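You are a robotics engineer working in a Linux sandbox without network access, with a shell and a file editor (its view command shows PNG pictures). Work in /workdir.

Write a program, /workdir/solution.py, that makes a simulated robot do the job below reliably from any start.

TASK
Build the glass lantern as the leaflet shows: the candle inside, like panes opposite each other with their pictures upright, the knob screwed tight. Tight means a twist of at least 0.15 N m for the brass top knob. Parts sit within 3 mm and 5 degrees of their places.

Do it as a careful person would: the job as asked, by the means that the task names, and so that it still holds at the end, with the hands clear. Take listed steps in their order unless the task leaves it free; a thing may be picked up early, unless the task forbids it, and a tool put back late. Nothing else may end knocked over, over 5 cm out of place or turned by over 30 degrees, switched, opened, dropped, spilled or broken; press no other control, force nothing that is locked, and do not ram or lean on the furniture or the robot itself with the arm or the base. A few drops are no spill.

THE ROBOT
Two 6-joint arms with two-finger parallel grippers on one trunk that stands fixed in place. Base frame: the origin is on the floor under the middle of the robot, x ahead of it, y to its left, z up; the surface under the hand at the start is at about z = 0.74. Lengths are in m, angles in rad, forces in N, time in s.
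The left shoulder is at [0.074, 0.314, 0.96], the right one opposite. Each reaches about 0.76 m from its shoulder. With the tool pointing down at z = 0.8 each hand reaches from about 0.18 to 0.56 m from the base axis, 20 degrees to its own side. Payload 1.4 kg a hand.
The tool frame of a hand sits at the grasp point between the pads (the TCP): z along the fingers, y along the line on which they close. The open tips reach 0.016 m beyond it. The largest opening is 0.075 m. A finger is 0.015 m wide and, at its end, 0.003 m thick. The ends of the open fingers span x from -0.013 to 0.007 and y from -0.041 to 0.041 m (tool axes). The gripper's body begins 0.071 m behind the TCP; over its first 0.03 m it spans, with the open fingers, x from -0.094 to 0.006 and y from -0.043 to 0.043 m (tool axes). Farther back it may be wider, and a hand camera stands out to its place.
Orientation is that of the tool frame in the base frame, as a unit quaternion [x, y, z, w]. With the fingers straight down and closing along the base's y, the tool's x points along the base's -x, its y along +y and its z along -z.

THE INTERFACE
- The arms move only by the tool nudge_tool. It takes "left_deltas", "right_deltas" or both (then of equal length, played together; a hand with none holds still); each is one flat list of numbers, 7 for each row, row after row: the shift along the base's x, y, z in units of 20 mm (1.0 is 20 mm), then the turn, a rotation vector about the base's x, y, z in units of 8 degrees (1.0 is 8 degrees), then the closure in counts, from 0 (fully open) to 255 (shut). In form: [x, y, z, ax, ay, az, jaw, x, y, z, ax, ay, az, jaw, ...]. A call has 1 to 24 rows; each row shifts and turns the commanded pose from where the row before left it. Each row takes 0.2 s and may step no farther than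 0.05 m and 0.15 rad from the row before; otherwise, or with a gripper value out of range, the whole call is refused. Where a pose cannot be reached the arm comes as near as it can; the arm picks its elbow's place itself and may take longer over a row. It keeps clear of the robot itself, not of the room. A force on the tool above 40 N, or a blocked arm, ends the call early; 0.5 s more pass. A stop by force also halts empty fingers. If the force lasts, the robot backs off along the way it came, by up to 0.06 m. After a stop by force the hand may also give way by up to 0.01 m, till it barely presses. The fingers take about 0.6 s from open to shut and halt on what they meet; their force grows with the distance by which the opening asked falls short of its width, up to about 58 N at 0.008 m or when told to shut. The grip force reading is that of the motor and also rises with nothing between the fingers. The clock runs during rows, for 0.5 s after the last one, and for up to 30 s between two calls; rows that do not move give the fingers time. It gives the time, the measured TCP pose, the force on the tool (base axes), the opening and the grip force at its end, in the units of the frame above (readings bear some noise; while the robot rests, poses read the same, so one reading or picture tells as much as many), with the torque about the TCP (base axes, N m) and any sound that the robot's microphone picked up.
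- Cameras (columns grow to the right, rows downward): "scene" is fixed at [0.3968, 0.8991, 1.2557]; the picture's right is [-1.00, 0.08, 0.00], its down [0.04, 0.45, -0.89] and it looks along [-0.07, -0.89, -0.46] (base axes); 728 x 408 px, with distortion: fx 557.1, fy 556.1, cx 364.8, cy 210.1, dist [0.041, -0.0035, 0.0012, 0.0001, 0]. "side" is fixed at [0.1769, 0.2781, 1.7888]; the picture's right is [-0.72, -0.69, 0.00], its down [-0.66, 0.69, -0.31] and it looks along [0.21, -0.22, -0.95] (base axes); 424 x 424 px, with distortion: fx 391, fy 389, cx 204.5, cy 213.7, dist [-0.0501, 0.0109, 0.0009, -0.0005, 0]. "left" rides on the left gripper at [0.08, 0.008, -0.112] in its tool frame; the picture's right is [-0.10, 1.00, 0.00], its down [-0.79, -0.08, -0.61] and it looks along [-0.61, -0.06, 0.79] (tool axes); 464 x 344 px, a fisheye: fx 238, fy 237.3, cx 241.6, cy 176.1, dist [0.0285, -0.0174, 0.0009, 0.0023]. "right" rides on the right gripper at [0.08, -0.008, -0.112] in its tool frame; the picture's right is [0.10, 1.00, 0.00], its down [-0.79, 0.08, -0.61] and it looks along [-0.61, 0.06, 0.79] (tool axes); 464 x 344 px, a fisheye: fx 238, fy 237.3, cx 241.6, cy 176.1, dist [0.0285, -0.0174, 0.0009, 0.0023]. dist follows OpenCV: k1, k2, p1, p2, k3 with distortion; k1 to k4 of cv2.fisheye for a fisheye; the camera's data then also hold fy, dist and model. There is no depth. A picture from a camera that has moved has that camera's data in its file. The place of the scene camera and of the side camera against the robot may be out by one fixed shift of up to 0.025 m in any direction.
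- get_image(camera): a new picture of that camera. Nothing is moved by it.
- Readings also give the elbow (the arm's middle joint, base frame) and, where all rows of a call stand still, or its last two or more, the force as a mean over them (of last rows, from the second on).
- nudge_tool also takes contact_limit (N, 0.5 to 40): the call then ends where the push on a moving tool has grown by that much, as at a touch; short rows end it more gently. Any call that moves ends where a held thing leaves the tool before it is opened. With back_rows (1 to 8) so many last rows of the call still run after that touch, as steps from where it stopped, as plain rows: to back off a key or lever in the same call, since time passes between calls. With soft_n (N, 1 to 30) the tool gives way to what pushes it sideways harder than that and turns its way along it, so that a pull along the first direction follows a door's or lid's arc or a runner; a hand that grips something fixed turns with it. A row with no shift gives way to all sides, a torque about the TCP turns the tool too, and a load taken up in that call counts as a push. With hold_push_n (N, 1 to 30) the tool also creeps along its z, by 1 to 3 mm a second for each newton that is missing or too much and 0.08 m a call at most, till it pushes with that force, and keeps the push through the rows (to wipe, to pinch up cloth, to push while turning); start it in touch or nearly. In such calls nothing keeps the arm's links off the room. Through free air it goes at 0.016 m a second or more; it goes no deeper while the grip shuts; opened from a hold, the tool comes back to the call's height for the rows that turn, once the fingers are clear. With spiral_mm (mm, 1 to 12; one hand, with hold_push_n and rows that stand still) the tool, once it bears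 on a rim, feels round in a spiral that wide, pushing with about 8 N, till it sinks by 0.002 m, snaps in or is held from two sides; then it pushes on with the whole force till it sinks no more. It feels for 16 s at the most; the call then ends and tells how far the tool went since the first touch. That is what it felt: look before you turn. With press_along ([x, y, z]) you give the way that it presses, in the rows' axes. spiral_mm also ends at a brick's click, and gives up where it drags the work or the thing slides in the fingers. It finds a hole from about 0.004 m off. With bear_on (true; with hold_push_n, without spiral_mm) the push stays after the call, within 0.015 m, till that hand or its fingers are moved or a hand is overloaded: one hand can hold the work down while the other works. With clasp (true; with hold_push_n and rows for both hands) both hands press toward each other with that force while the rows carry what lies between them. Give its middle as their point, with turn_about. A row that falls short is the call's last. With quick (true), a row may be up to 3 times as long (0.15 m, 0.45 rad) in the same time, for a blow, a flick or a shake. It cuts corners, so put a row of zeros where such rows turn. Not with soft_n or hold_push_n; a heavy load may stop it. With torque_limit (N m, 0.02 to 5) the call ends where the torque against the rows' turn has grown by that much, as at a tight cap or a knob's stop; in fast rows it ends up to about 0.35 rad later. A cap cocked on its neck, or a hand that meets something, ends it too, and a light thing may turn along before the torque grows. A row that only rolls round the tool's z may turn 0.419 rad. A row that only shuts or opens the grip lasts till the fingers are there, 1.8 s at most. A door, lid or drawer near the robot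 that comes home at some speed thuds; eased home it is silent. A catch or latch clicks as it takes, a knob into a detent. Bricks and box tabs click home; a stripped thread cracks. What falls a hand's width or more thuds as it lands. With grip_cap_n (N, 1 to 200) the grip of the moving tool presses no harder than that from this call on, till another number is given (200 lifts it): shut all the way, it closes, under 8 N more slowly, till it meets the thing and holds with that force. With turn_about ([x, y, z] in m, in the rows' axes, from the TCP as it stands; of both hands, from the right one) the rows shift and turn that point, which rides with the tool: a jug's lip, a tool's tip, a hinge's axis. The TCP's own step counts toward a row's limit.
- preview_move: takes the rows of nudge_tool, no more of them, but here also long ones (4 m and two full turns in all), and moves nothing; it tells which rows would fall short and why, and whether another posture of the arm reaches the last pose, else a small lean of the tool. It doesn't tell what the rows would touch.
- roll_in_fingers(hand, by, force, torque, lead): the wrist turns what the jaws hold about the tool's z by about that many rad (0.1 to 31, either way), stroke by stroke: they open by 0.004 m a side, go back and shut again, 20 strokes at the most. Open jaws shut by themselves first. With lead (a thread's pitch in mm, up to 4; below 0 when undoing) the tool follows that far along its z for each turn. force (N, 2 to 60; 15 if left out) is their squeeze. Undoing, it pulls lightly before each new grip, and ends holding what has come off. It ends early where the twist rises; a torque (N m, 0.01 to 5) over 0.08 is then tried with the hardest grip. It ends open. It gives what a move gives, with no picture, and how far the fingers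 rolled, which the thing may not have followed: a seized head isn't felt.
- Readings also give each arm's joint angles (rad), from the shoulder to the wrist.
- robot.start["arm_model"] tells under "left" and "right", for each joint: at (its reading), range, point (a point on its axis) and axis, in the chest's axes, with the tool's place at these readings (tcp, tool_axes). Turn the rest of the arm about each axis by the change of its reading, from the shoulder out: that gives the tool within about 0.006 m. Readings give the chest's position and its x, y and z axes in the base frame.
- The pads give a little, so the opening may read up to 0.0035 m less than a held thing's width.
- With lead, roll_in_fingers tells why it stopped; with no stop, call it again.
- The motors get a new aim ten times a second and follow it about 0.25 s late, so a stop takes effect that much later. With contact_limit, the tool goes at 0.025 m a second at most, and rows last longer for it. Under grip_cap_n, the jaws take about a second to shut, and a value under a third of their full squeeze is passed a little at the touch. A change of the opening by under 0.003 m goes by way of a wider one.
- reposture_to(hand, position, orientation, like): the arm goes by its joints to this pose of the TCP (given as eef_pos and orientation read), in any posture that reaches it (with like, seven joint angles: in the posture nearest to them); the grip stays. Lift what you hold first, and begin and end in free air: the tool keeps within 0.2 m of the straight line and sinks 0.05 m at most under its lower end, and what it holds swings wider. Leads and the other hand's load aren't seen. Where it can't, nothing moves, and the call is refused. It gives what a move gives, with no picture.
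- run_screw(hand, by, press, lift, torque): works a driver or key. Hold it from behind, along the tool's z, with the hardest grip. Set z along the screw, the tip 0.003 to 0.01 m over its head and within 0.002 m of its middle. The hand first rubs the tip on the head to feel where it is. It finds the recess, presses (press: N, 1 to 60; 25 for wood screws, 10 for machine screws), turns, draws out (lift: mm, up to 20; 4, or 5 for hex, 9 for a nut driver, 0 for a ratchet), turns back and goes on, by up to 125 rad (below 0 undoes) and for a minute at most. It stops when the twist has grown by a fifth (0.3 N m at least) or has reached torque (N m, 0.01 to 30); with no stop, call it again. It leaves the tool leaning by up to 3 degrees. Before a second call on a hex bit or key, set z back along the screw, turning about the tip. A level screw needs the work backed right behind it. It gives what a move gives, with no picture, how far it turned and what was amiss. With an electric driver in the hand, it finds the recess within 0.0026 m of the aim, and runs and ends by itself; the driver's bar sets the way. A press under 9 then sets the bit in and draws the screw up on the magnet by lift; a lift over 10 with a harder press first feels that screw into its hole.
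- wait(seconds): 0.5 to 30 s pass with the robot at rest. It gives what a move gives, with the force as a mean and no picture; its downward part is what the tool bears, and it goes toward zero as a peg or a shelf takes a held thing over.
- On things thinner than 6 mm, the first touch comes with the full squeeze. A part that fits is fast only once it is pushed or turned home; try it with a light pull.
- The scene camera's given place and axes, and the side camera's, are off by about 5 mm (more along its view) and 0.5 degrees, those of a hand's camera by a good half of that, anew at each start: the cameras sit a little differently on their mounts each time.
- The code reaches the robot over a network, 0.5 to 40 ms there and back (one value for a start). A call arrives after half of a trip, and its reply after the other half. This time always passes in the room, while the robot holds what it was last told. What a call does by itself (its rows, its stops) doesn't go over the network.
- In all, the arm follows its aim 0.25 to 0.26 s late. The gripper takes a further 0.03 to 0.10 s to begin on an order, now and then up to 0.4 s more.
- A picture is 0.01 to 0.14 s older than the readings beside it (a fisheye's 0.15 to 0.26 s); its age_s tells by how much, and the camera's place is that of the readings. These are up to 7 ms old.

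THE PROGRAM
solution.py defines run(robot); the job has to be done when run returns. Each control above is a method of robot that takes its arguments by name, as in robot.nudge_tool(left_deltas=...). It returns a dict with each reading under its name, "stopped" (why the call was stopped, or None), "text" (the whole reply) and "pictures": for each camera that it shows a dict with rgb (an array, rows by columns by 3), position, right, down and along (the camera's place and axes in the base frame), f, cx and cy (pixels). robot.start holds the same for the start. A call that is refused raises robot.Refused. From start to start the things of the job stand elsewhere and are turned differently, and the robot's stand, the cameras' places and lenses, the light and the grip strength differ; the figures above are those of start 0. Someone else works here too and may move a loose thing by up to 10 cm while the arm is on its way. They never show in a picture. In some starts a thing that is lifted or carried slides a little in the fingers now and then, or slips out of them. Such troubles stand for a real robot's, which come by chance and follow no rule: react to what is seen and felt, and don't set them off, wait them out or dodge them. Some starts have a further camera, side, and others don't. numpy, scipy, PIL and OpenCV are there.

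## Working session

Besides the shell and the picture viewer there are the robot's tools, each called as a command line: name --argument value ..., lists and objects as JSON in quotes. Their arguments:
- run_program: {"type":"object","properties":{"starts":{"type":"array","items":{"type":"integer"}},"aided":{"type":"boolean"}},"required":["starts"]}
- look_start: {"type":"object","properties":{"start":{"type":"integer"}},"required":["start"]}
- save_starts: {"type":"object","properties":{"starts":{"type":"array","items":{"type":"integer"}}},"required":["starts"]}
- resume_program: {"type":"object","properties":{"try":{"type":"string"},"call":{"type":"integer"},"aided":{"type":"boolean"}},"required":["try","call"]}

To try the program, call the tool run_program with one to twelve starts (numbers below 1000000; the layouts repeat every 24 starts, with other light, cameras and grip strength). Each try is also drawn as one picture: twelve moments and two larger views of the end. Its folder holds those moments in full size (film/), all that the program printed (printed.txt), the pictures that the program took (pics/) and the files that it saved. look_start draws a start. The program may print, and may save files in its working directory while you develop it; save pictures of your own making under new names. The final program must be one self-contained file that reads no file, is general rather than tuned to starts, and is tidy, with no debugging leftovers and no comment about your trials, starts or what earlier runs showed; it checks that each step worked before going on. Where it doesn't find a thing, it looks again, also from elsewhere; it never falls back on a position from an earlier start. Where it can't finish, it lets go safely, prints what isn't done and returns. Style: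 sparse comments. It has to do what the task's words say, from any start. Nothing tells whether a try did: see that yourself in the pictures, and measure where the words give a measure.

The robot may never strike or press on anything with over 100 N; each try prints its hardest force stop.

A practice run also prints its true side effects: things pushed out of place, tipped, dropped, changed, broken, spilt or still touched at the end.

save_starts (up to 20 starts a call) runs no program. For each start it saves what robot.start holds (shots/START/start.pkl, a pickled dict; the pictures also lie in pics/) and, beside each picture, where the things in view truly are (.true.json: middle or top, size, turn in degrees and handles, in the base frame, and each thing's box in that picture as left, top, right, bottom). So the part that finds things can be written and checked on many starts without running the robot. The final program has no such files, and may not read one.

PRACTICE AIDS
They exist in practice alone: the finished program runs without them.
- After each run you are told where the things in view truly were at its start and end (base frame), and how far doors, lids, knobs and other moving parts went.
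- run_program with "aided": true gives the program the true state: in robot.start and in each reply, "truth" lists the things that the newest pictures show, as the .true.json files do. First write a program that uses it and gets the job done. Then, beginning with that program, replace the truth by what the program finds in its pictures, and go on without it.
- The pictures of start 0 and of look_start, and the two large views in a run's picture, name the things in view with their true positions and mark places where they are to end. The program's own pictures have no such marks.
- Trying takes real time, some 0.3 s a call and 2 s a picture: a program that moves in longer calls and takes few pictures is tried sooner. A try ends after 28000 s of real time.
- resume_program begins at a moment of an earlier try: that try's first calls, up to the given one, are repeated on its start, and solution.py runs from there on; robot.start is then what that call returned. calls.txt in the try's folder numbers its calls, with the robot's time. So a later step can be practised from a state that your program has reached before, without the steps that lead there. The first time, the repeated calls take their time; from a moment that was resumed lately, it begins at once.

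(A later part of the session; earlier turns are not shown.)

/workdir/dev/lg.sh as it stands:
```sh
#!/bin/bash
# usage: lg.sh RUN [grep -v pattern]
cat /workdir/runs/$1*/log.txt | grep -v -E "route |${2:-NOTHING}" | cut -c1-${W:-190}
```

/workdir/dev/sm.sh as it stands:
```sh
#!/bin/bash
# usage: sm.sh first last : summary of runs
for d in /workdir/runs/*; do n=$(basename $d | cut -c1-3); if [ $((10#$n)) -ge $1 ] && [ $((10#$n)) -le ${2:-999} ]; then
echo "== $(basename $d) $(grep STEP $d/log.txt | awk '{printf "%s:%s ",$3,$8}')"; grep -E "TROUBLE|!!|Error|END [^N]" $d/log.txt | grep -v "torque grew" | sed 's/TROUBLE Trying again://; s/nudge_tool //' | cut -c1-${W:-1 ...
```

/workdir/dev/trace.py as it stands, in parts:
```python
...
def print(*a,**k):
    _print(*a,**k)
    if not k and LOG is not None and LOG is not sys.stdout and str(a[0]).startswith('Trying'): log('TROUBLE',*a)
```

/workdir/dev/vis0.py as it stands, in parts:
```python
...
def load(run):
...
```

run_program --starts '[49,51,52,53,54,55]' --aided true

```text
start 49: the program ran to its end; ended at 1274 s after 770 calls; force stops 0; side effects: none; picture: runs/032_start49/film.png
truly, at the start (base frame, m): lantern plinth middle [0.411, 0.021, 0.753], turned -126.0 degrees; grooved post middle [0.402, 0.19, 0.818], turned -90.0 degrees; grooved post middle [0.466, 0.19, 0.818], turned -90.0 degrees; grooved post middle [0.53, 0.19, 0.818], turned -90.0 degrees; grooved post middle [0.594, 0.19, 0.818], turned -90.0 degrees; sand dollar pane middle [0.469, 0.31, 0.805], turned -90.0 degrees; starfish pane middle [0.405, 0.31, 0.805], turned -90.0 degrees; starfish pane middle [0.533, 0.31, 0.805], turned -90.0 degrees; sand dollar pane middle [0.597, 0.31, 0.805], turned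 -90.0 degrees; brass candle cup middle [0.396, -0.154, 0.752], turned -81.0 degrees; stub candle middle [0.453, -0.471, 0.764], turned 82.0 degrees; lantern roof middle [0.575, -0.237, 0.781], turned 145.0 degrees; copper cowl middle [0.337, -0.392, 0.754], turned 110.0 degrees; brass top knob middle [0.354, -0.269, 0.754], turned 114.0 degrees; pane board middle [0.498, 0.27, 0.749], turned -90.0 degrees; roof board middle [0.498, -0.33, 0.746], turned -90.0 degrees
truly, at the end (base frame, m): lantern plinth middle [0.355, 0.06, 0.753], turned 180.0 degrees; grooved post middle [0.305, 0.111, 0.826], turned -91.0 degrees; grooved post middle [0.304, 0.011, 0.826], turned -91.0 degrees; grooved post middle [0.404, 0.009, 0.826], turned 179.0 degrees; grooved post middle [0.405, 0.109, 0.826], turned -91.0 degrees; sand dollar pane middle [0.405, 0.059, 0.825], turned 89.0 degrees; starfish pane middle [0.356, 0.11, 0.825], turned 179.0 degrees; starfish pane middle [0.353, 0.01, 0.825], turned 179.0 degrees; sand dollar pane middle [0.305, 0.061, 0.825], turned 89.0 degrees; brass candle cup middle [0.355, 0.061, 0.766], turned -81.0 degrees; stub candle middle [0.356, 0.06, 0.776], turned -142.0 degrees; lantern roof middle [0.355, 0.06, 0.915], turned -91.0 degrees; copper cowl middle [0.355, 0.061, 0.926], turned -99.0 degrees; brass top knob middle [0.355, 0.06, 0.948], turned 178.0 degrees; roof board middle [0.498, -0.33, 0.746], turned -90.0 degrees; pane board middle [0.494, 0.27, 0.749], turned -90.0 degrees
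Trying again: the candle slipped out of the fingers.
ended

start 51: the program ran to its end; ended at 852 s after 545 calls; force stops 0; side effects: none; picture: runs/032_start51/film.png
truly, at the start (base frame, m): lantern plinth middle [0.365, 0.042, 0.753], turned -20.0 degrees; grooved post middle [0.352, 0.24, 0.818], turned -90.0 degrees; grooved post middle [0.416, 0.24, 0.818], turned -90.0 degrees; grooved post middle [0.48, 0.24, 0.818], turned -90.0 degrees; grooved post middle [0.544, 0.24, 0.818], turned -90.0 degrees; sand dollar pane middle [0.419, 0.36, 0.805], turned -90.0 degrees; starfish pane middle [0.355, 0.36, 0.805], turned -90.0 degrees; starfish pane middle [0.483, 0.36, 0.805], turned -90.0 degrees; sand dollar pane middle [0.547, 0.36, 0.805], turned -90.0 degrees; brass candle cup middle [0.364, -0.354, 0.764], turned 54.0 degrees; stub candle middle [0.54, -0.083, 0.758], turned -46.0 degrees; lantern roof middle [0.565, -0.201, 0.781], turned 95.0 degrees; copper cowl middle [0.356, -0.098, 0.748], turned -69.0 degrees; brass top knob middle [0.646, -0.287, 0.754], turned 133.0 degrees; roof board middle [0.448, -0.28, 0.746], turned -90.0 degrees; pane board middle [0.448, 0.32, 0.749], turned -90.0 degrees
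truly, at the end (base frame, m): lantern plinth middle [0.326, 0.074, 0.753], turned -75.0 degrees; grooved post middle [0.265, 0.109, 0.826], turned -165.0 degrees; grooved post middle [0.291, 0.012, 0.826], turned -165.0 degrees; grooved post middle [0.387, 0.039, 0.826], turned -75.0 degrees; grooved post middle [0.361, 0.135, 0.826], turned -76.0 degrees; sand dollar pane middle [0.313, 0.122, 0.825], turned -164.0 degrees; starfish pane middle [0.374, 0.087, 0.825], turned 105.0 degrees; starfish pane middle [0.278, 0.061, 0.825], turned 105.0 degrees; sand dollar pane middle [0.34, 0.026, 0.825], turned -164.0 degrees; brass candle cup middle [0.326, 0.074, 0.766], turned 129.0 degrees; stub candle middle [0.327, 0.073, 0.776], turned 88.0 degrees; lantern roof middle [0.326, 0.074, 0.915], turned 105.0 degrees; copper cowl middle [0.326, 0.075, 0.926], turned -38.0 degrees; brass top knob middle [0.646, -0.287, 0.754], turned 133.0 degrees; pane board middle [0.448, 0.32, 0.749], turned -90.0 degrees; roof board middle [0.448, -0.28, 0.746], turned -90.0 degrees
Trying again: there is no way to carry the knob.
Trying again: there is no way to carry the knob.
Trying again: there is no way to carry the knob.
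FAILED 14 the knob and all steps after it, as there is no way to carry the knob

start 52: the program ran to its end; ended at 1289 s after 762 calls; force stops 0; side effects: none; picture: runs/032_start52/film.png
truly, at the start (base frame, m): lantern plinth middle [0.438, 0.148, 0.753], turned 141.0 degrees; grooved post middle [0.3, 0.36, 0.818], turned -88.0 degrees; grooved post middle [0.364, 0.362, 0.818], turned -88.0 degrees; grooved post middle [0.428, 0.365, 0.818], turned -88.0 degrees; grooved post middle [0.492, 0.367, 0.818], turned -88.0 degrees; sand dollar pane middle [0.363, 0.483, 0.805], turned -88.0 degrees; starfish pane middle [0.299, 0.48, 0.805], turned -88.0 degrees; starfish pane middle [0.427, 0.485, 0.805], turned -88.0 degrees; sand dollar pane middle [0.491, 0.487, 0.805], turned -88.0 degrees; brass candle cup middle [0.266, 0.127, 0.752], turned -178.0 degrees; stub candle middle [0.318, -0.088, 0.77], turned -151.0 degrees; lantern roof middle [0.478, -0.055, 0.781], turned -144.0 degrees; copper cowl middle [0.407, -0.269, 0.76], turned 87.0 degrees; brass top knob middle [0.376, -0.201, 0.766], turned -43.0 degrees; pane board middle [0.393, 0.443, 0.749], turned -88.0 degrees; roof board middle [0.398, -0.18, 0.746], turned -90.0 degrees
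truly, at the end (base frame, m): lantern plinth middle [0.293, 0.149, 0.753], turned 120.0 degrees; grooved post middle [0.312, 0.218, 0.826], turned -150.0 degrees; grooved post middle [0.225, 0.168, 0.826], turned -150.0 degrees; grooved post middle [0.275, 0.081, 0.826], turned 120.0 degrees; grooved post middle [0.361, 0.131, 0.826], turned -60.0 degrees; sand dollar pane middle [0.269, 0.193, 0.825], turned -151.0 degrees; starfish pane middle [0.337, 0.174, 0.825], turned 119.0 degrees; sand dollar pane middle [0.317, 0.106, 0.825], turned -151.0 degrees; brass candle cup middle [0.293, 0.149, 0.766], turned -162.0 degrees; stub candle middle [0.294, 0.15, 0.776], turned -46.0 degrees; lantern roof middle [0.293, 0.149, 0.915], turned -150.0 degrees; copper cowl middle [0.293, 0.149, 0.926], turned 146.0 degrees; brass top knob middle [0.293, 0.149, 0.948], turned -9.0 degrees; pane board middle [0.393, 0.443, 0.749], turned -88.0 degrees; roof board middle [0.398, -0.18, 0.746], turned -90.0 degrees
Trying again: the cowl does not sit in its place.
ended

start 53: the program ran to its end; ended at 1300 s after 784 calls; force stops 0; side effects: none; picture: runs/032_start53/film.png
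truly, at the start (base frame, m): lantern plinth middle [0.422, 0.068, 0.753], turned -126.0 degrees; grooved post middle [0.402, 0.34, 0.818], turned -90.0 degrees; grooved post middle [0.466, 0.34, 0.818], turned -90.0 degrees; grooved post middle [0.53, 0.34, 0.818], turned -90.0 degrees; grooved post middle [0.594, 0.34, 0.818], turned -90.0 degrees; sand dollar pane middle [0.469, 0.46, 0.805], turned -90.0 degrees; starfish pane middle [0.405, 0.46, 0.805], turned -90.0 degrees; starfish pane middle [0.533, 0.46, 0.805], turned -90.0 degrees; sand dollar pane middle [0.597, 0.46, 0.805], turned -90.0 degrees; brass candle cup middle [0.643, 0.046, 0.752], turned 13.0 degrees; stub candle middle [0.578, -0.017, 0.76], turned 6.0 degrees; lantern roof middle [0.546, -0.175, 0.781], turned 91.0 degrees; copper cowl middle [0.385, -0.271, 0.76], turned 45.0 degrees; brass top knob middle [0.458, -0.321, 0.754], turned -80.0 degrees; pane board middle [0.498, 0.42, 0.749], turned -90.0 degrees; roof board middle [0.498, -0.18, 0.746], turned -90.0 degrees
truly, at the end (base frame, m): lantern plinth middle [0.385, 0.092, 0.753], turned -151.0 degrees; grooved post middle [0.405, 0.16, 0.826], turned -151.0 degrees; grooved post middle [0.317, 0.112, 0.826], turned -151.0 degrees; grooved post middle [0.366, 0.024, 0.826], turned -152.0 degrees; grooved post middle [0.453, 0.072, 0.826], turned -151.0 degrees; sand dollar pane middle [0.362, 0.136, 0.825], turned -152.0 degrees; starfish pane middle [0.429, 0.116, 0.825], turned 118.0 degrees; starfish pane middle [0.341, 0.068, 0.825], turned 118.0 degrees; sand dollar pane middle [0.409, 0.048, 0.825], turned -152.0 degrees; brass candle cup middle [0.386, 0.092, 0.766], turned -3.0 degrees; stub candle middle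 [0.387, 0.092, 0.776], turned 17.0 degrees; lantern roof middle [0.385, 0.092, 0.915], turned 119.0 degrees; copper cowl middle [0.386, 0.092, 0.926], turned 88.0 degrees; brass top knob middle [0.385, 0.092, 0.948], turned 177.0 degrees; pane board middle [0.498, 0.42, 0.749], turned -90.0 degrees
Trying again: the candle was missed.
ended

start 54: the program ran to its end; ended at 1337 s after 772 calls; force stops 0; side effects: none; picture: runs/032_start54/film.png
truly, at the start (base frame, m): lantern plinth middle [0.564, 0.089, 0.753], turned -39.0 degrees; grooved post middle [0.404, 0.303, 0.818], turned -85.0 degrees; grooved post middle [0.468, 0.308, 0.818], turned -85.0 degrees; grooved post middle [0.532, 0.313, 0.818], turned -85.0 degrees; grooved post middle [0.596, 0.318, 0.818], turned -85.0 degrees; sand dollar pane middle [0.462, 0.427, 0.805], turned -85.0 degrees; starfish pane middle [0.398, 0.422, 0.805], turned -85.0 degrees; starfish pane middle [0.526, 0.432, 0.805], turned -85.0 degrees; sand dollar pane middle [0.589, 0.438, 0.805], turned -85.0 degrees; brass candle cup middle [0.36, 0.078, 0.752], turned 52.0 degrees; stub candle middle [0.469, -0.083, 0.758], turned 159.0 degrees; lantern roof middle [0.434, -0.309, 0.781], turned -169.0 degrees; copper cowl middle [0.586, -0.365, 0.756], turned 31.0 degrees; brass top knob middle [0.662, -0.28, 0.754], turned -158.0 degrees; roof board middle [0.498, -0.23, 0.746], turned -90.0 degrees; pane board middle [0.494, 0.39, 0.749], turned -85.0 degrees
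truly, at the end (base frame, m): lantern plinth middle [0.37, 0.089, 0.753], turned 15.0 degrees; grooved post middle [0.406, 0.15, 0.826], turned -76.0 degrees; grooved post middle [0.309, 0.125, 0.826], turned -165.0 degrees; grooved post middle [0.334, 0.028, 0.826], turned -166.0 degrees; grooved post middle [0.431, 0.053, 0.826], turned -166.0 degrees; sand dollar pane middle [0.358, 0.137, 0.825], turned -166.0 degrees; starfish pane middle [0.418, 0.101, 0.825], turned 104.0 degrees; starfish pane middle [0.321, 0.077, 0.825], turned 104.0 degrees; sand dollar pane middle [0.382, 0.04, 0.825], turned -166.0 degrees; brass candle cup middle [0.37, 0.089, 0.766], turned 65.0 degrees; stub candle middle [0.369, 0.09, 0.776], turned 84.0 degrees; lantern roof middle [0.37, 0.089, 0.915], turned -166.0 degrees; copper cowl middle [0.37, 0.088, 0.926], turned 150.0 degrees; brass top knob middle [0.37, 0.089, 0.948], turned 136.0 degrees; pane board middle [0.484, 0.388, 0.749], turned -86.0 degrees; roof board middle [0.498, -0.23, 0.746], turned -90.0 degrees
truly, parts that move: brown carton back bottom flap turns from 90 (shut) to 0 (open) degrees: 0 at the start, 0 to 0 on the way, 0 at the end
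ended

start 55: the program ran to its end; ended at 521 s after 424 calls; force stops 0; side effects: none; picture: runs/032_start55/film.png
truly, at the start (base frame, m): lantern plinth middle [0.539, -0.014, 0.753], turned -84.0 degrees; grooved post middle [0.347, 0.143, 0.818], turned -92.0 degrees; grooved post middle [0.411, 0.141, 0.818], turned -92.0 degrees; grooved post middle [0.475, 0.139, 0.818], turned -92.0 degrees; grooved post middle [0.539, 0.137, 0.818], turned -92.0 degrees; sand dollar pane middle [0.418, 0.261, 0.805], turned -92.0 degrees; starfish pane middle [0.354, 0.262, 0.805], turned -92.0 degrees; starfish pane middle [0.482, 0.259, 0.805], turned -92.0 degrees; sand dollar pane middle [0.545, 0.257, 0.805], turned -92.0 degrees; brass candle cup middle [0.28, -0.202, 0.752], turned -9.0 degrees; stub candle middle [0.45, -0.462, 0.77], turned 20.0 degrees; lantern roof middle [0.511, -0.301, 0.781], turned -151.0 degrees; copper cowl middle [0.337, -0.475, 0.76], turned 0.0 degrees; brass top knob middle [0.575, -0.519, 0.754], turned 113.0 degrees; pane board middle [0.445, 0.22, 0.749], turned -92.0 degrees; roof board middle [0.461, -0.375, 0.746], turned -93.0 degrees
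truly, at the end (base frame, m): lantern plinth middle [0.336, -0.029, 0.753], turned -89.0 degrees; grooved post middle [0.347, 0.143, 0.818], turned -92.0 degrees; grooved post middle [0.411, 0.141, 0.818], turned -92.0 degrees; grooved post middle [0.475, 0.139, 0.818], turned -92.0 degrees; grooved post middle [0.539, 0.137, 0.818], turned -92.0 degrees; sand dollar pane middle [0.418, 0.261, 0.805], turned -92.0 degrees; starfish pane middle [0.354, 0.262, 0.805], turned -92.0 degrees; starfish pane middle [0.482, 0.259, 0.805], turned -92.0 degrees; sand dollar pane middle [0.545, 0.257, 0.805], turned -92.0 degrees; brass candle cup middle [0.336, -0.03, 0.766], turned 10.0 degrees; stub candle middle [0.531, -0.405, 0.773], turned 28.0 degrees; lantern roof middle [0.511, -0.3, 0.781], turned -151.0 degrees; copper cowl middle [0.337, -0.475, 0.76], turned 0.0 degrees; brass top knob middle [0.575, -0.519, 0.754], turned 113.0 degrees; roof board middle [0.461, -0.375, 0.746], turned -93.0 degrees; pane board middle [0.445, 0.22, 0.749], turned -92.0 degrees
Trying again: the candle slipped out of the fingers.
Trying again: the candle would not go in.
Trying again: the candle would not go in.
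Trying again: the candle would not go in.
FAILED 3 the candle and all steps after it, as the candle would not go in
```

```bash
cd /workdir; dev/sm.sh 32; dev/lg.sh 032_start55 | sed -n '/STEP 2 done/,$p' | head -90
```

```text
== 032_start49 0:50 1:89 2:113 3:178 4:211 5:250 6:280 7:318 8:355 9:403 10:450 11:497 12:534 13:563 14:768 
130   !! stopped in row 7 (right hand): the held thing left the tool; the commanded pose is now the measured one | right joints al
131   !! wait None | 
131  the candle slipped out of the fingers.
== 032_start51 0:50 1:84 2:122 3:155 4:187 5:224 6:255 7:285 8:323 9:367 10:409 11:458 12:509 13:542 
543  there is no way to carry the knob.
543  there is no way to carry the knob.
543  there is no way to carry the knob.
545 END the knob and all steps after it, as there is no way to carry the knob
== 032_start52 0:52 1:100 2:125 3:158 4:188 5:220 6:257 7:303 8:348 9:402 10:450 11:500 12:542 13:594 14:760 
578  the cowl does not sit in its place.
== 032_start53 0:54 1:87 2:116 3:186 4:217 5:257 6:298 7:338 8:385 9:434 10:486 11:541 12:588 13:615 14:782 
134  the candle was missed.
== 032_start54 0:57 1:110 2:137 3:166 4:195 5:231 6:265 7:300 8:343 9:389 10:436 11:484 12:529 13:567 14:769 
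== 032_start55 0:50 1:91 2:115 
128   !! stopped in row 21 (right hand): the held thing left the tool; the commanded pose is now the measured one | right joints a
129   !! wait None | 
129  the candle slipped out of the fingers.
218  the candle would not go in.
273  the candle would not go in.
340  the candle would not go in.
424 END the candle and all steps after it, as the candle would not go in
116 STEP 2 done; resume at call 115 clock 203 cpu 1
116  pick candle right cost 0.51 pitch -0 lean 0
118   resight candle True m0.77 f0.91 n88 err[0.8 -1.8 1.1] t0/0 0.0s
120   resight candle True m0.75 f0.93 n88 err[0.9 -2.7 1.2] t0/0 0.0s
127   held candle m71 n71 g[-3.5 0.1 38.9][0.0 0.3 0.0] op39.8 err[1.4 -1.7 2.5] t0/0
127  insert candle
128   !! nudge_tool stopped in row 21 (right hand): the held thing left the tool; the commanded pose is now the measured one | right joints allow a turn about the tool's z of: [1.745, -2.269
129   !! wait None | 
129 TROUBLE Trying again: the candle slipped out of the fingers.
137   resight candle False m0.43 f0.03 n252 err[24.8 72.7 85.1] t15/0 0.4s
137   locate candle True 3 err[1.7 -2.1 -11.2] t0/0 0.8s
142   resight candle True m0.46 f0.64 n148 err[1.3 -2.8 -11.3] t1/0 0.3s
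142  pick candle right cost 0.51 pitch -0 lean 0
144   resight candle True m0.48 f0.80 n70 err[6.2 -4.1 -11.3] t0/0 0.0s
146   resight candle True m0.53 f0.64 n68 err[7.3 -3.9 -11.3] t1/0 0.1s
154   held candle m87 n82 g[5.1 0.0 23.5][-0.3 1.1 0.0] op39.9 err[1.7 -2.4 2.7] t1/0
154  insert candle
157   work 93 off[-0.2 -0.5 34.6][0.1 -0.3 -0.2] rel[0.4 0.4 -0.4] t1 m84 n82 g[5.1 0.0 23.5][-0.3 1.1 0.0]
159   work 92 off[0.8 -1.0 26.2][0.1 -0.1 0.1] rel[0.8 0.6 0.2] t1 m83 n82 g[5.1 0.0 23.5][-0.3 1.1 0.0]
161   work 92 off[-0.2 -0.2 25.6][0.1 0.1 0.2] rel[0.6 0.7 -0.4] t1 m85 n82 g[5.1 0.0 23.5][-0.3 1.1 0.0]
162     slide [-0.3 -0.3 15.9][-0.0 0.1 -0.2] aim z 13.5 F [-0.7 -0.5 -1.6]
163   work 92 off[-0.7 0.8 15.5][0.1 0.2 -0.2] rel[0.7 0.9 0.5] t1 m85 n62 g[5.1 0.0 23.5][-0.3 1.1 0.0]
164     slide [-0.1 0.6 11.7][0.0 -0.2 -0.2] aim z 2.5 F [0.1 0.4 5.1]
165   work 91 off[-0.2 0.8 12.9][0.0 -0.2 -0.2] rel[0.4 0.3 -0.1] t1 m86 n60 g[5.1 0.0 23.5][-0.3 1.1 0.0]
166     slide [-0.2 1.7 28.9][0.0 -0.2 -0.0] aim z 28.5 F [ 0.4  0.4 -1.4]
167   work 92 off[0.6 1.0 27.6][0.0 -0.2 -0.1] rel[0.6 1.2 0.6] t1 m85 n82 g[5.1 0.0 23.5][-0.3 1.1 0.0]
171   work 92 off[0.2 0.3 25.8][0.0 0.4 0.4] rel[0.4 0.5 -0.2] t1 m84 n82 g[5.1 0.0 23.5][-0.3 1.1 0.0]
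172     slide [0.1 -0.1 14.9][0.4 -0.1 0.1] aim z 13.5 F [0.  0.3 0. ]
173   work 92 off[-0.6 -0.0 14.4][0.3 0.1 0.1] rel[0.1 0.7 0.4] t1 m86 n60 g[5.1 0.0 23.5][-0.3 1.1 0.0]
174     slide [-0.1 -1.1 11.8][0.2 0.0 -0.1] aim z 2.5 F [0.3 0.1 6.7]
175   work 92 off[-0.5 -0.0 12.9][0.2 0.1 -0.1] rel[0.2 0.7 -0.1] t1 m86 n60 g[5.1 0.0 23.5][-0.3 1.1 0.0]
176     slide [-0.1 0.7 29.0][0.4 -0.1 -0.1] aim z 28.5 F [-0.4 -0.1 -0.6]
177   work 93 off[0.7 -0.1 27.8][0.4 -0.1 -0.1] rel[-0.0 0.6 -0.2] t1 m85 n82 g[5.1 0.0 23.5][-0.3 1.1 0.0]
182   work 93 off[-1.3 -1.1 25.1][0.0 -0.2 -0.2] rel[0.8 1.2 0.1] t1 m84 n82 g[5.1 0.0 23.5][-0.3 1.1 0.0]
184   work 93 off[-1.4 0.5 26.0][-0.0 0.1 -0.1] rel[-0.0 0.7 0.0] t1 m84 n82 g[5.1 0.0 23.5][-0.3 1.1 0.0]
185     slide [-1.5 0.5 14.1][-0.0 0.1 -0.1] aim z 13.5 F [-1.2  0.   0.2]
186   work 90 off[-0.5 0.7 14.8][-0.0 -0.0 -0.1] rel[0.9 0.9 -0.2] t1 m85 n60 g[5.1 0.0 23.5][-0.3 1.1 0.0]
187     slide [0.2 0.7 12.2][-0.0 -0.1 -0.1] aim z 2.5 F [1.2 1.5 5.8]
188   work 91 off[-0.6 0.8 12.9][-0.0 -0.1 -0.1] rel[0.8 1.0 -0.1] t1 m85 n60 g[5.1 0.0 23.5][-0.3 1.1 0.0]
189     slide [-2.8 0.9 27.5][-0.0 0.3 -0.1] aim z 28.5 F [-0.1  0.6 -0.8]
190   work 93 off[-1.7 0.8 26.1][-0.0 0.2 -0.1] rel[0.5 0.3 0.1] t1 m84 n82 g[5.1 0.0 23.5][-0.3 1.1 0.0]
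192   work 92 off[1.4 -0.1 27.0][0.0 -0.1 0.3] rel[0.8 0.8 0.0] t1 m85 n82 g[5.1 0.0 23.5][-0.3 1.1 0.0]
193     slide [0.9 0.4 13.5][-0.2 0.2 -0.1] aim z 13.5 F [-0.3 -0.1  0.3]
194   work 91 off[0.6 -0.1 14.0][-0.1 0.2 -0.1] rel[0.1 0.8 -0.0] t1 m86 n60 g[5.1 0.0 23.5][-0.3 1.1 0.0]
195     slide [2.4 0.3 13.0][-0.1 -0.2 -0.1] aim z 2.5 F [-0.8 -0.1  4.1]
196   work 93 off[0.9 -0.0 13.1][-0.1 0.0 -0.1] rel[0.1 0.9 0.1] t1 m86 n60 g[5.1 0.0 23.5][-0.3 1.1 0.0]
197     slide [-0.7 0.9 27.2][-0.3 0.1 -0.0] aim z 28.5 F [-0.4 -0.1 -0.2]
198   work 93 off[0.5 0.8 26.1][-0.2 -0.0 -0.1] rel[0.5 1.2 0.1] t1 m84 n82 g[5.1 0.0 23.5][-0.3 1.1 0.0]
203   work 92 off[-1.9 0.7 25.9][-0.1 -0.1 0.1] rel[1.0 1.0 -0.1] t1 m84 n82 g[5.1 0.0 23.5][-0.3 1.1 0.0]
204     slide [-2.1 -0.8 13.9][0.1 0.2 0.1] aim z 13.5 F [-1.4 -0.8 -0.3]
205   work 93 off[-2.2 0.3 13.9][-0.0 0.3 0.2] rel[0.7 0.4 -0.1] t1 m86 n60 g[5.1 0.0 23.5][-0.3 1.1 0.0]
206     slide [-1.0 0.6 12.5][0.1 0.1 0.3] aim z 2.5 F [-0.7  0.5  4.3]
207   work 93 off[-2.0 0.0 13.0][0.1 0.2 0.2] rel[0.1 0.8 -0.0] t1 m86 n60 g[5.1 0.0 23.5][-0.3 1.1 0.0]
208     slide [-2.5 -0.6 29.6][0.3 0.3 0.1] aim z 28.5 F [-0.5 -0.6 -1.3]
209   work 94 off[-2.3 0.0 27.3][0.3 0.2 0.2] rel[-0.2 0.8 -0.7] t1 m85 n82 g[5.1 0.0 23.5][-0.3 1.1 0.0]
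211   work 93 off[3.1 -1.0 28.7][-0.1 -0.3 -0.1] rel[0.2 0.6 -0.3] t1 m85 n82 g[5.1 0.0 23.5][-0.3 1.1 0.0]
213   work 93 off[2.3 -1.0 26.0][-0.1 -0.1 -0.2] rel[0.9 0.6 0.0] t1 m84 n82 g[5.1 0.0 23.5][-0.3 1.1 0.0]
214     slide [0.7 -0.2 12.9][0.0 0.4 -0.2] aim z 13.5 F [0.5 0.3 0.7]
215   work 92 off[0.4 0.5 13.2][0.0 0.5 -0.0] rel[0.5 0.7 0.2] t1 m86 n60 g[5.1 0.0 23.5][-0.3 1.1 0.0]
216     slide [1.1 0.2 12.3][0.0 0.4 -0.1] aim z 2.5 F [ 0.6 -0.9  4.4]
217   work 92 off[0.5 0.6 13.1][0.1 0.4 -0.0] rel[0.6 0.7 0.1] t1 m86 n60 g[5.1 0.0 23.5][-0.3 1.1 0.0]
218     slide [1.0 1.0 26.5][0.1 0.4 0.1] aim z 28.5 F [-0.9  0.5 -1.5]
218 TROUBLE Trying again: the candle would not go in.
218  insert candle
220   work 93 off[2.5 0.6 34.1][0.0 -0.2 -0.1] rel[1.0 0.8 0.1] t1 m84 n82 g[5.1 0.0 23.5][-0.3 1.1 0.0]
223   work 92 off[-0.4 0.6 24.2][0.0 0.2 -0.1] rel[0.5 1.4 0.2] t1 m84 n82 g[5.1 0.0 23.5][-0.3 1.1 0.0]
224     slide [1.0 -0.3 14.7][0.1 -0.1 -0.1] aim z 13.5 F [-0.2 -0.7  0.2]
225   work 91 off[-0.0 0.5 15.2][0.0 0.0 -0.1] rel[-0.1 0.6 0.2] t1 m85 n62 g[5.1 0.0 23.5][-0.3 1.1 0.0]
226     slide [0.8 0.4 12.9][0.1 -0.5 0.0] aim z 2.5 F [0.8 0.5 4.8]
227   work 92 off[0.5 0.4 12.9][0.2 -0.4 -0.0] rel[0.3 0.5 -0.1] t1 m85 n60 g[5.1 0.0 23.5][-0.3 1.1 0.0]
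228     slide [-0.2 -0.4 27.7][0.2 -0.0 -0.1] aim z 28.5 F [ 0.1  0.5 -0.4]
229   work 92 off[1.2 0.1 27.0][0.2 -0.2 0.0] rel[0.5 1.1 -0.0] t1 m85 n82 g[5.1 0.0 23.5][-0.3 1.1 0.0]
232   work 93 off[-0.5 -1.5 26.1][-0.3 -0.0 0.1] rel[0.2 0.9 0.2] t1 m85 n82 g[5.1 0.0 23.5][-0.3 1.1 0.0]
234   work 92 off[-0.4 -0.5 26.0][0.0 -0.0 -0.1] rel[0.4 0.4 -0.0] t1 m83 n82 g[5.1 0.0 23.5][-0.3 1.1 0.0]
235     slide [0.4 0.5 13.5][-0.0 -0.0 -0.1] aim z 13.5 F [-0.8 -0.2  0.4]
236   work 92 off[-0.5 -0.6 13.7][-0.1 0.1 -0.2] rel[0.2 0.3 -0.3] t1 m85 n60 g[5.1 0.0 23.5][-0.3 1.1 0.0]
237     slide [0.3 -0.6 11.9][-0.1 -0.0 -0.2] aim z 2.5 F [ 0.6 -1.   5.2]
238   work 92 off[-0.4 -0.5 13.0][-0.1 0.0 -0.2] rel[0.3 0.4 -0.0] t1 m85 n60 g[5.1 0.0 23.5][-0.3 1.1 0.0]
239     slide [-1.0 -0.1 27.5][-0.0 0.1 -0.2] aim z 28.5 F [-0.8 -1.2 -0.8]
240   work 93 off[0.5 -0.3 26.3][-0.0 -0.0 -0.1] rel[0.5 1.2 0.3] t1 m84 n82 g[5.1 0.0 23.5][-0.3 1.1 0.0]
242   work 92 off[-0.3 -0.2 26.2][-0.0 -0.1 -0.0] rel[0.4 0.7 0.2] t1 m84 n82 g[5.1 0.0 23.5][-0.3 1.1 0.0]
243     slide [-0.0 0.2 13.9][0.1 -0.1 -0.0] aim z 13.5 F [ 0.6 -0.3 -0.2]
244   work 91 off[-0.9 0.5 14.4][0.1 -0.0 0.1] rel[0.5 0.6 0.4] t1 m85 n60 g[5.1 0.0 23.5][-0.3 1.1 0.0]
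245     slide [-0.3 0.5 12.3][0.1 -0.3 0.1] aim z 2.5 F [0.  0.3 5. ]
246   work 92 off[-1.1 0.7 12.9][0.1 -0.1 0.1] rel[0.2 0.7 -0.1] t1 m84 n60 g[5.1 0.0 23.5][-0.3 1.1 0.0]
247     slide [-3.5 0.8 27.2][0.1 0.4 0.1] aim z 28.5 F [-0.3  0.8 -1.1]
248   work 93 off[-3.1 0.9 25.6][0.1 0.3 0.1] rel[0.5 0.3 -0.4] t1 m84 n82 g[5.1 0.0 23.5][-0.3 1.1 0.0]
250   work 92 off[0.4 0.8 27.0][0.1 -0.1 0.1] rel[-1.0 0.9 0.0] t1 m84 n82 g[5.1 0.0 23.5][-0.3 1.1 0.0]
252   work 92 off[2.0 0.7 25.3][0.0 0.1 -0.1] rel[0.7 0.8 0.3] t1 m84 n82 g[5.1 0.0 23.5][-0.3 1.1 0.0]
253     slide [1.9 0.6 13.9][0.0 -0.1 -0.1] aim z 13.5 F [-0.8  0.7  1. ]
```

View /workdir/runs/032_start52/film.png

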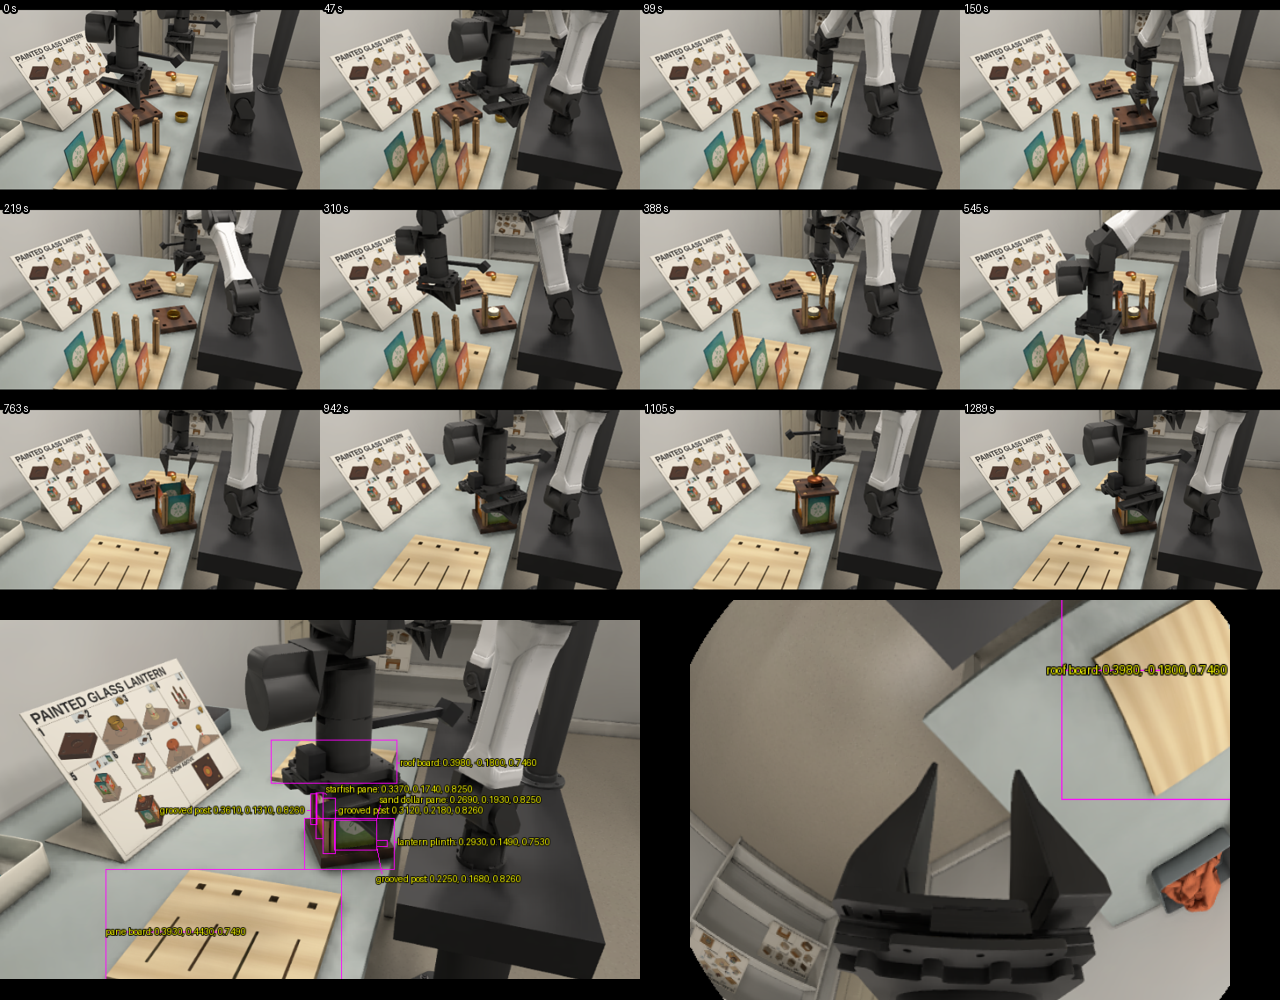

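```bash
cd /workdir; cat > /tmp/q.py <<'EOF'
import pickle,glob,numpy as np
for run,c in(('032_start49',130),('032_start55',128)):
    V,D,M=pickle.load(open(f'/workdir/runs/{run}/trace.pkl','rb'))
    for n,name,k,r in M:
        if c-2<=n<=c+1: print(n,name,len(k.get('right_deltas',[]))//7,r['clock'],np.round(r['right_eef_pos'],3),r['right_opening'],r['right_finger_force'],[l[:200] for l in r['text'].split('\n') if not l.startswith(('left_','right_','chest','clock'))])
    for v in V:
        if c-4<=v['call']<=c+20: print(v['call'],[(np.round(x['centre'],3),x['tilt']) for x in v['truth'] if 'stub' in x['name']])
EOF
python /tmp/q.py; dev/lg.sh 032_start49 | sed -n '/STEP 2 done/,/STEP 3 done/p'; dev/lg.sh 032_start53 | sed -n '/STEP 2 done/,/STEP 3 done/p'; dev/lg.sh 032_start52 | sed -n '/STEP 12 done/,/STEP 13 done/p'
```

```text
128 nudge_tool 7 210.1 [ 0.454 -0.473  0.809] 0.0397 17.5 ["right joints allow a turn about the tool's z of: [1.047, -3.142]"]
130 nudge_tool 24 212.2 [ 0.482 -0.445  0.908] 0.0224 0.0 ["right joints allow a turn about the tool's z of: [0.873, -0.175]", 'stopped in row 7 (right hand): the held thing left the tool; the commanded pose is now the measured one']
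131 wait 0 213.7 [ 0.482 -0.444  0.906] 0.0001 23.4 []
129 [(array([ 0.453, -0.472,  0.785]), 21)]
135 [(array([ 0.457, -0.478,  0.758]), 0)]
138 [(array([ 0.457, -0.478,  0.758]), 0)]
141 [(array([ 0.457, -0.478,  0.758]), 0)]
143 [(array([ 0.457, -0.478,  0.758]), 0)]
145 [(array([ 0.457, -0.478,  0.758]), 0)]
147 [(array([ 0.457, -0.478,  0.758]), 0)]
149 [(array([ 0.457, -0.478,  0.758]), 0)]
126 nudge_tool 7 217.1 [ 0.446 -0.473  0.816] 0.0398 16.7 ["right joints allow a turn about the tool's z of: [1.92, -2.094]"]
128 nudge_tool 24 221.9 [ 0.534 -0.296  0.891] 0.017 0.0 ["right joints allow a turn about the tool's z of: [1.745, -2.269]", 'stopped in row 21 (right hand): the held thing left the tool; the commanded pose is now the measured one']
129 wait 0 223.4 [ 0.534 -0.296  0.891] 0.0004 40.4 []
127 [(array([ 0.449, -0.462,  0.792]), 0)]
133 [(array([ 0.516, -0.37 ,  0.782]), 0)]
135 [(array([ 0.516, -0.37 ,  0.782]), 0)]
137 [(array([ 0.516, -0.37 ,  0.782]), 0)]
139 [(array([ 0.516, -0.37 ,  0.782]), 0)]
142 [(array([ 0.516, -0.37 ,  0.782]), 0)]
144 [(array([ 0.516, -0.37 ,  0.782]), 0)]
146 [(array([ 0.516, -0.37 ,  0.782]), 0)]
114 STEP 2 done; resume at call 113 clock 192 cpu 1
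114  pick candle right cost 0.74 pitch -10 lean 0
116   resight candle True m0.84 f0.92 n90 err[-0.9 0.1 -1.0] t25/20 0.0s
118   resight candle True m0.76 f0.89 n90 err[-0.8 -1.9 -2.5] t22/20 0.0s
129   held candle m72 n68 g[-6.2 -0.1 43.6][0.1 -10.2 -0.0] op39.7 err[-0.7 -3.1 -3.3] t22/21
129  insert candle
130   !! nudge_tool stopped in row 7 (right hand): the held thing left the tool; the commanded pose is now the measured one | right joints allow a turn about the tool's z of: [0.873, -0.175]
131   !! wait None | 
131 TROUBLE Trying again: the candle slipped out of the fingers.
141   resight candle False m0.38 f0.65 n272 err[23.5 32.8 123.7] t26/0 0.4s
141   locate candle True 3 err[-0.1 -0.7 0.4] t0/0 0.5s
145   resight candle True m0.78 f0.95 n173 err[-0.5 -1.3 -1.8] t0/0 0.3s
145  pick candle right cost 0.59 pitch -0 lean 0
147   resight candle True m0.83 f0.94 n89 err[0.3 -0.6 -1.6] t0/0 0.0s
149   resight candle True m0.81 f0.94 n89 err[0.0 -0.5 -1.6] t0/0 0.0s
160   held candle m86 n70 g[-2.0 0.1 39.0][0.2 0.6 -0.0] op39.8 err[0.3 -2.1 -0.1] t1/0
160  insert candle
163   work 88 off[-0.7 0.1 30.0][0.1 0.2 -0.3] rel[0.5 0.4 -0.1] t1 m82 n72 g[-1.8 0.2 43.0][0.1 0.1 0.0]
170   work 89 off[-0.1 0.4 24.5][0.1 0.1 0.1] rel[0.6 -0.1 -0.5] t1 m82 n72 g[-1.8 0.2 43.0][0.1 0.1 0.0]
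171     slide [0.6 -0.4 14.6][-0.2 -0.0 0.0] aim z 13.5 F [ 0.1  0.3 -0.3]
172   work 89 off[0.6 -1.1 15.1][-0.2 0.0 0.1] rel[0.1 0.4 -0.8] t1 m84 n51 g[-1.8 0.2 43.0][0.1 0.1 0.0]
173     slide [-0.2 0.1 3.6][-0.0 0.1 0.1] aim z 2.5 F [-0.2 -0.8  0. ]
174   work 91 off[-0.1 0.2 3.4][0.0 0.0 0.1] rel[0.7 -0.2 -0.6] t1 m83 n42 g[-1.8 0.2 43.0][0.1 0.1 0.0]
175     slide [0.3 -1.2 0.3][-0.2 -0.1 0.1] aim z -5.0 F [0.8 0.3 3.2]
176   work 91 off[0.4 -0.8 0.3][-0.2 -0.1 0.2] rel[0.8 0.2 -0.7] t1 m86 n40 g[-1.8 0.2 43.0][0.1 0.1 0.0]
176  inserted [0.4 -0.8 0.3][-0.2 -0.1 0.2] F [0.8 0.3 3.2]
179   work 90 err[0.4 -0.4 0.7] t0/0
179   misfit candle m0.93 n54 [0.6 -0.6 -0.3][0.4 -0.7 0.0] true [1.0 0.1 0.0] t0
179 STEP 3 done; resume at call 178 clock 284 cpu 3
117 STEP 2 done; resume at call 116 clock 210 cpu 2
117  pick candle left cost 1.46 pitch 50 lean 0
119   resight candle True m0.82 f0.40 n89 err[-1.2 -1.2 0.6] t91/90 0.0s
121   resight candle True m0.80 f0.40 n86 err[-1.6 -3.9 1.0] t91/90 0.0s
134 TROUBLE Trying again: the candle was missed.
144   resight candle True m0.62 f0.87 n253 err[2.7 0.5 -4.5] t85/90 0.3s
149   resight candle True m0.76 f0.90 n182 err[0.2 -0.8 -3.4] t90/90 0.3s
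149  pick candle left cost 1.27 pitch 40 lean 0
154   resight candle True m0.84 f0.40 n86 err[-0.9 -1.6 -0.6] t91/90 0.0s
156   resight candle True m0.89 f0.40 n76 err[-1.0 -5.7 -1.5] t89/90 0.0s
166   held candle m86 n62 g[3.2 -0.3 44.9][-0.0 43.3 -0.0] op39.7 err[-1.0 -2.0 2.7] t92/89
166  insert candle
169   work 92 off[1.4 1.2 31.3][0.6 -0.7 -0.1] rel[-0.6 -0.2 1.3] t2 m80 n62 g[3.8 0.3 45.0][-0.1 43.3 -0.0]
174   work 93 off[-0.1 -0.3 24.9][-0.3 -0.1 0.1] rel[0.2 -1.0 1.9] t2 m81 n64 g[4.0 0.8 45.0][0.1 43.3 0.0]
175     slide [-0.3 0.2 14.2][0.1 -0.1 -0.0] aim z 13.5 F [-1.2  1.2  1. ]
176   work 93 off[-0.4 -0.2 14.8][0.0 -0.1 0.0] rel[0.0 -1.0 1.8] t2 m79 n58 g[4.0 0.8 45.0][0.1 43.3 0.0]
177     slide [0.3 0.0 3.6][0.1 -0.2 0.0] aim z 2.5 F [-0.1  0.4 -0.2]
178   work 93 off[-0.0 0.2 3.5][0.1 -0.1 0.1] rel[-0.4 -1.2 1.5] t2 m78 n50 g[4.0 0.8 45.0][0.1 43.3 0.0]
179     slide [-0.8 0.3 1.8][-0.0 0.5 -0.2] aim z -5.0 F [-0.3  0.9  1.8]
180   work 93 off[-0.7 0.5 2.6][-0.1 0.5 -0.1] rel[-0.1 -0.3 1.6] t2 m75 n48 g[4.0 0.8 45.0][0.1 43.3 0.0]
180  inserted [-0.7 0.5 2.6][-0.1 0.5 -0.1] F [-0.3  0.9  1.8]
183   work 92 err[-2.9 -2.4 0.3] t0/0
183   misfit candle m0.94 n54 [-1.6 2.2 -0.5][0.8 0.1 0.0] true [1.0 -0.1 0.0] t0
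187   work 92 | 90 err[-0.3 -0.9 0.4] t0/0
187   misfit candle m0.91 n108 [-0.5 1.4 0.4][-0.3 -0.4 -0.0] true [1.0 -0.1 0.0] t0
187 STEP 3 done; resume at call 186 clock 325 cpu 3
544 STEP 12 done; resume at call 542 clock 818 cpu 8
544  pick cowl right cost 1.01 pitch -30 lean 0
547   resight cowl True m0.92 f0.92 n88 err[-0.8 -0.0 0.4] t0/0 0.0s
549   resight cowl True m0.84 f0.95 n88 err[-2.2 0.2 0.5] t0/0 0.0s
556   held cowl m60 n74 g[-6.4 -0.6 18.6][0.0 -30.0 -0.0] op54.9 err[-1.1 1.2 0.4] t1/0
556  insert cowl
559   work - 79 - 78 - - off[-1.6 1.3 37.0][0.2 0.4 2.1] rel[-0.3 0.8 -1.0] t0 m53 n74 g[-6.4 -0.6 18.6][0.0 -30.0 -0.0]
562   work - 78 - 84 - - off[-0.5 0.8 31.8][-0.0 -0.0 0.5] rel[0.4 1.1 -0.2] t0 m54 n74 g[-6.4 -0.6 18.6][0.0 -30.0 -0.0]
563     slide [0.9 -0.4 22.2][0.1 -0.4 0.1] aim z 19.0 F [-0.3  0.7 -0.2]
564   work - 78 - 83 - - off[1.0 0.8 22.4][0.0 -0.3 -1.2] rel[-1.0 0.5 -0.6] t1 m52 n74 g[-6.4 -0.6 18.6][0.0 -30.0 -0.0]
565     slide [-0.3 -1.2 9.6][0.2 -0.2 -0.3] aim z 8.0 F [ 0.1  1.5 -1.1]
566   work 96 75 - 83 - - off[0.2 -0.0 9.2][0.2 -0.4 -1.3] rel[0.8 0.8 -0.8] t1 m62 n63 g[-6.4 -0.6 18.6][0.0 -30.0 -0.0]
567     slide [1.2 -1.0 -1.2][0.2 -0.7 -0.0] aim z -5.0 F [-0.6 -0.9  0.6]
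568   work 90 73 - 81 - - off[1.1 -0.9 -0.3][0.2 -0.8 0.0] rel[1.2 0.5 -0.3] t1 m56 n59 g[-6.4 -0.6 18.6][0.0 -30.0 -0.0]
568  inserted [1.4 -0.8 -0.3][0.2 -0.8 0.0] F [-0.6 -0.9  0.6]
571   work 73 79 - 82 - 23 err[-0.4 -0.1 -0.6] t0/0
571   misfit cowl m0.74 n72 [2.1 -0.5 -3.1][0.6 2.7 -0.0] true [1.1 -0.3 0.0] t0
578   work - 68 - - - - | - 72 - - - - err[0.7 0.6 0.4] t0/0
578   misfit cowl m0.47 n151 [-0.5 -1.7 0.2][6.1 -5.3 -0.1] true [1.2 -0.3 0.0] t0
578 TROUBLE Trying again: the cowl does not sit in its place.
586   resight cowl True m0.53 f0.94 n243 err[0.6 2.0 -1.1] t0/0 0.2s
591   resight cowl True m0.68 f0.96 n147 err[0.7 1.2 -0.9] t1/0 0.2s
595   work - 70 - - - - | - 70 - - - - err[1.5 2.0 0.2] t0/0
595   misfit cowl m0.66 n146 [0.5 -0.8 0.2][1.8 -0.8 -0.0] true [1.2 -0.2 0.0] t0
595 STEP 13 done; resume at call 594 clock 921 cpu 2
```

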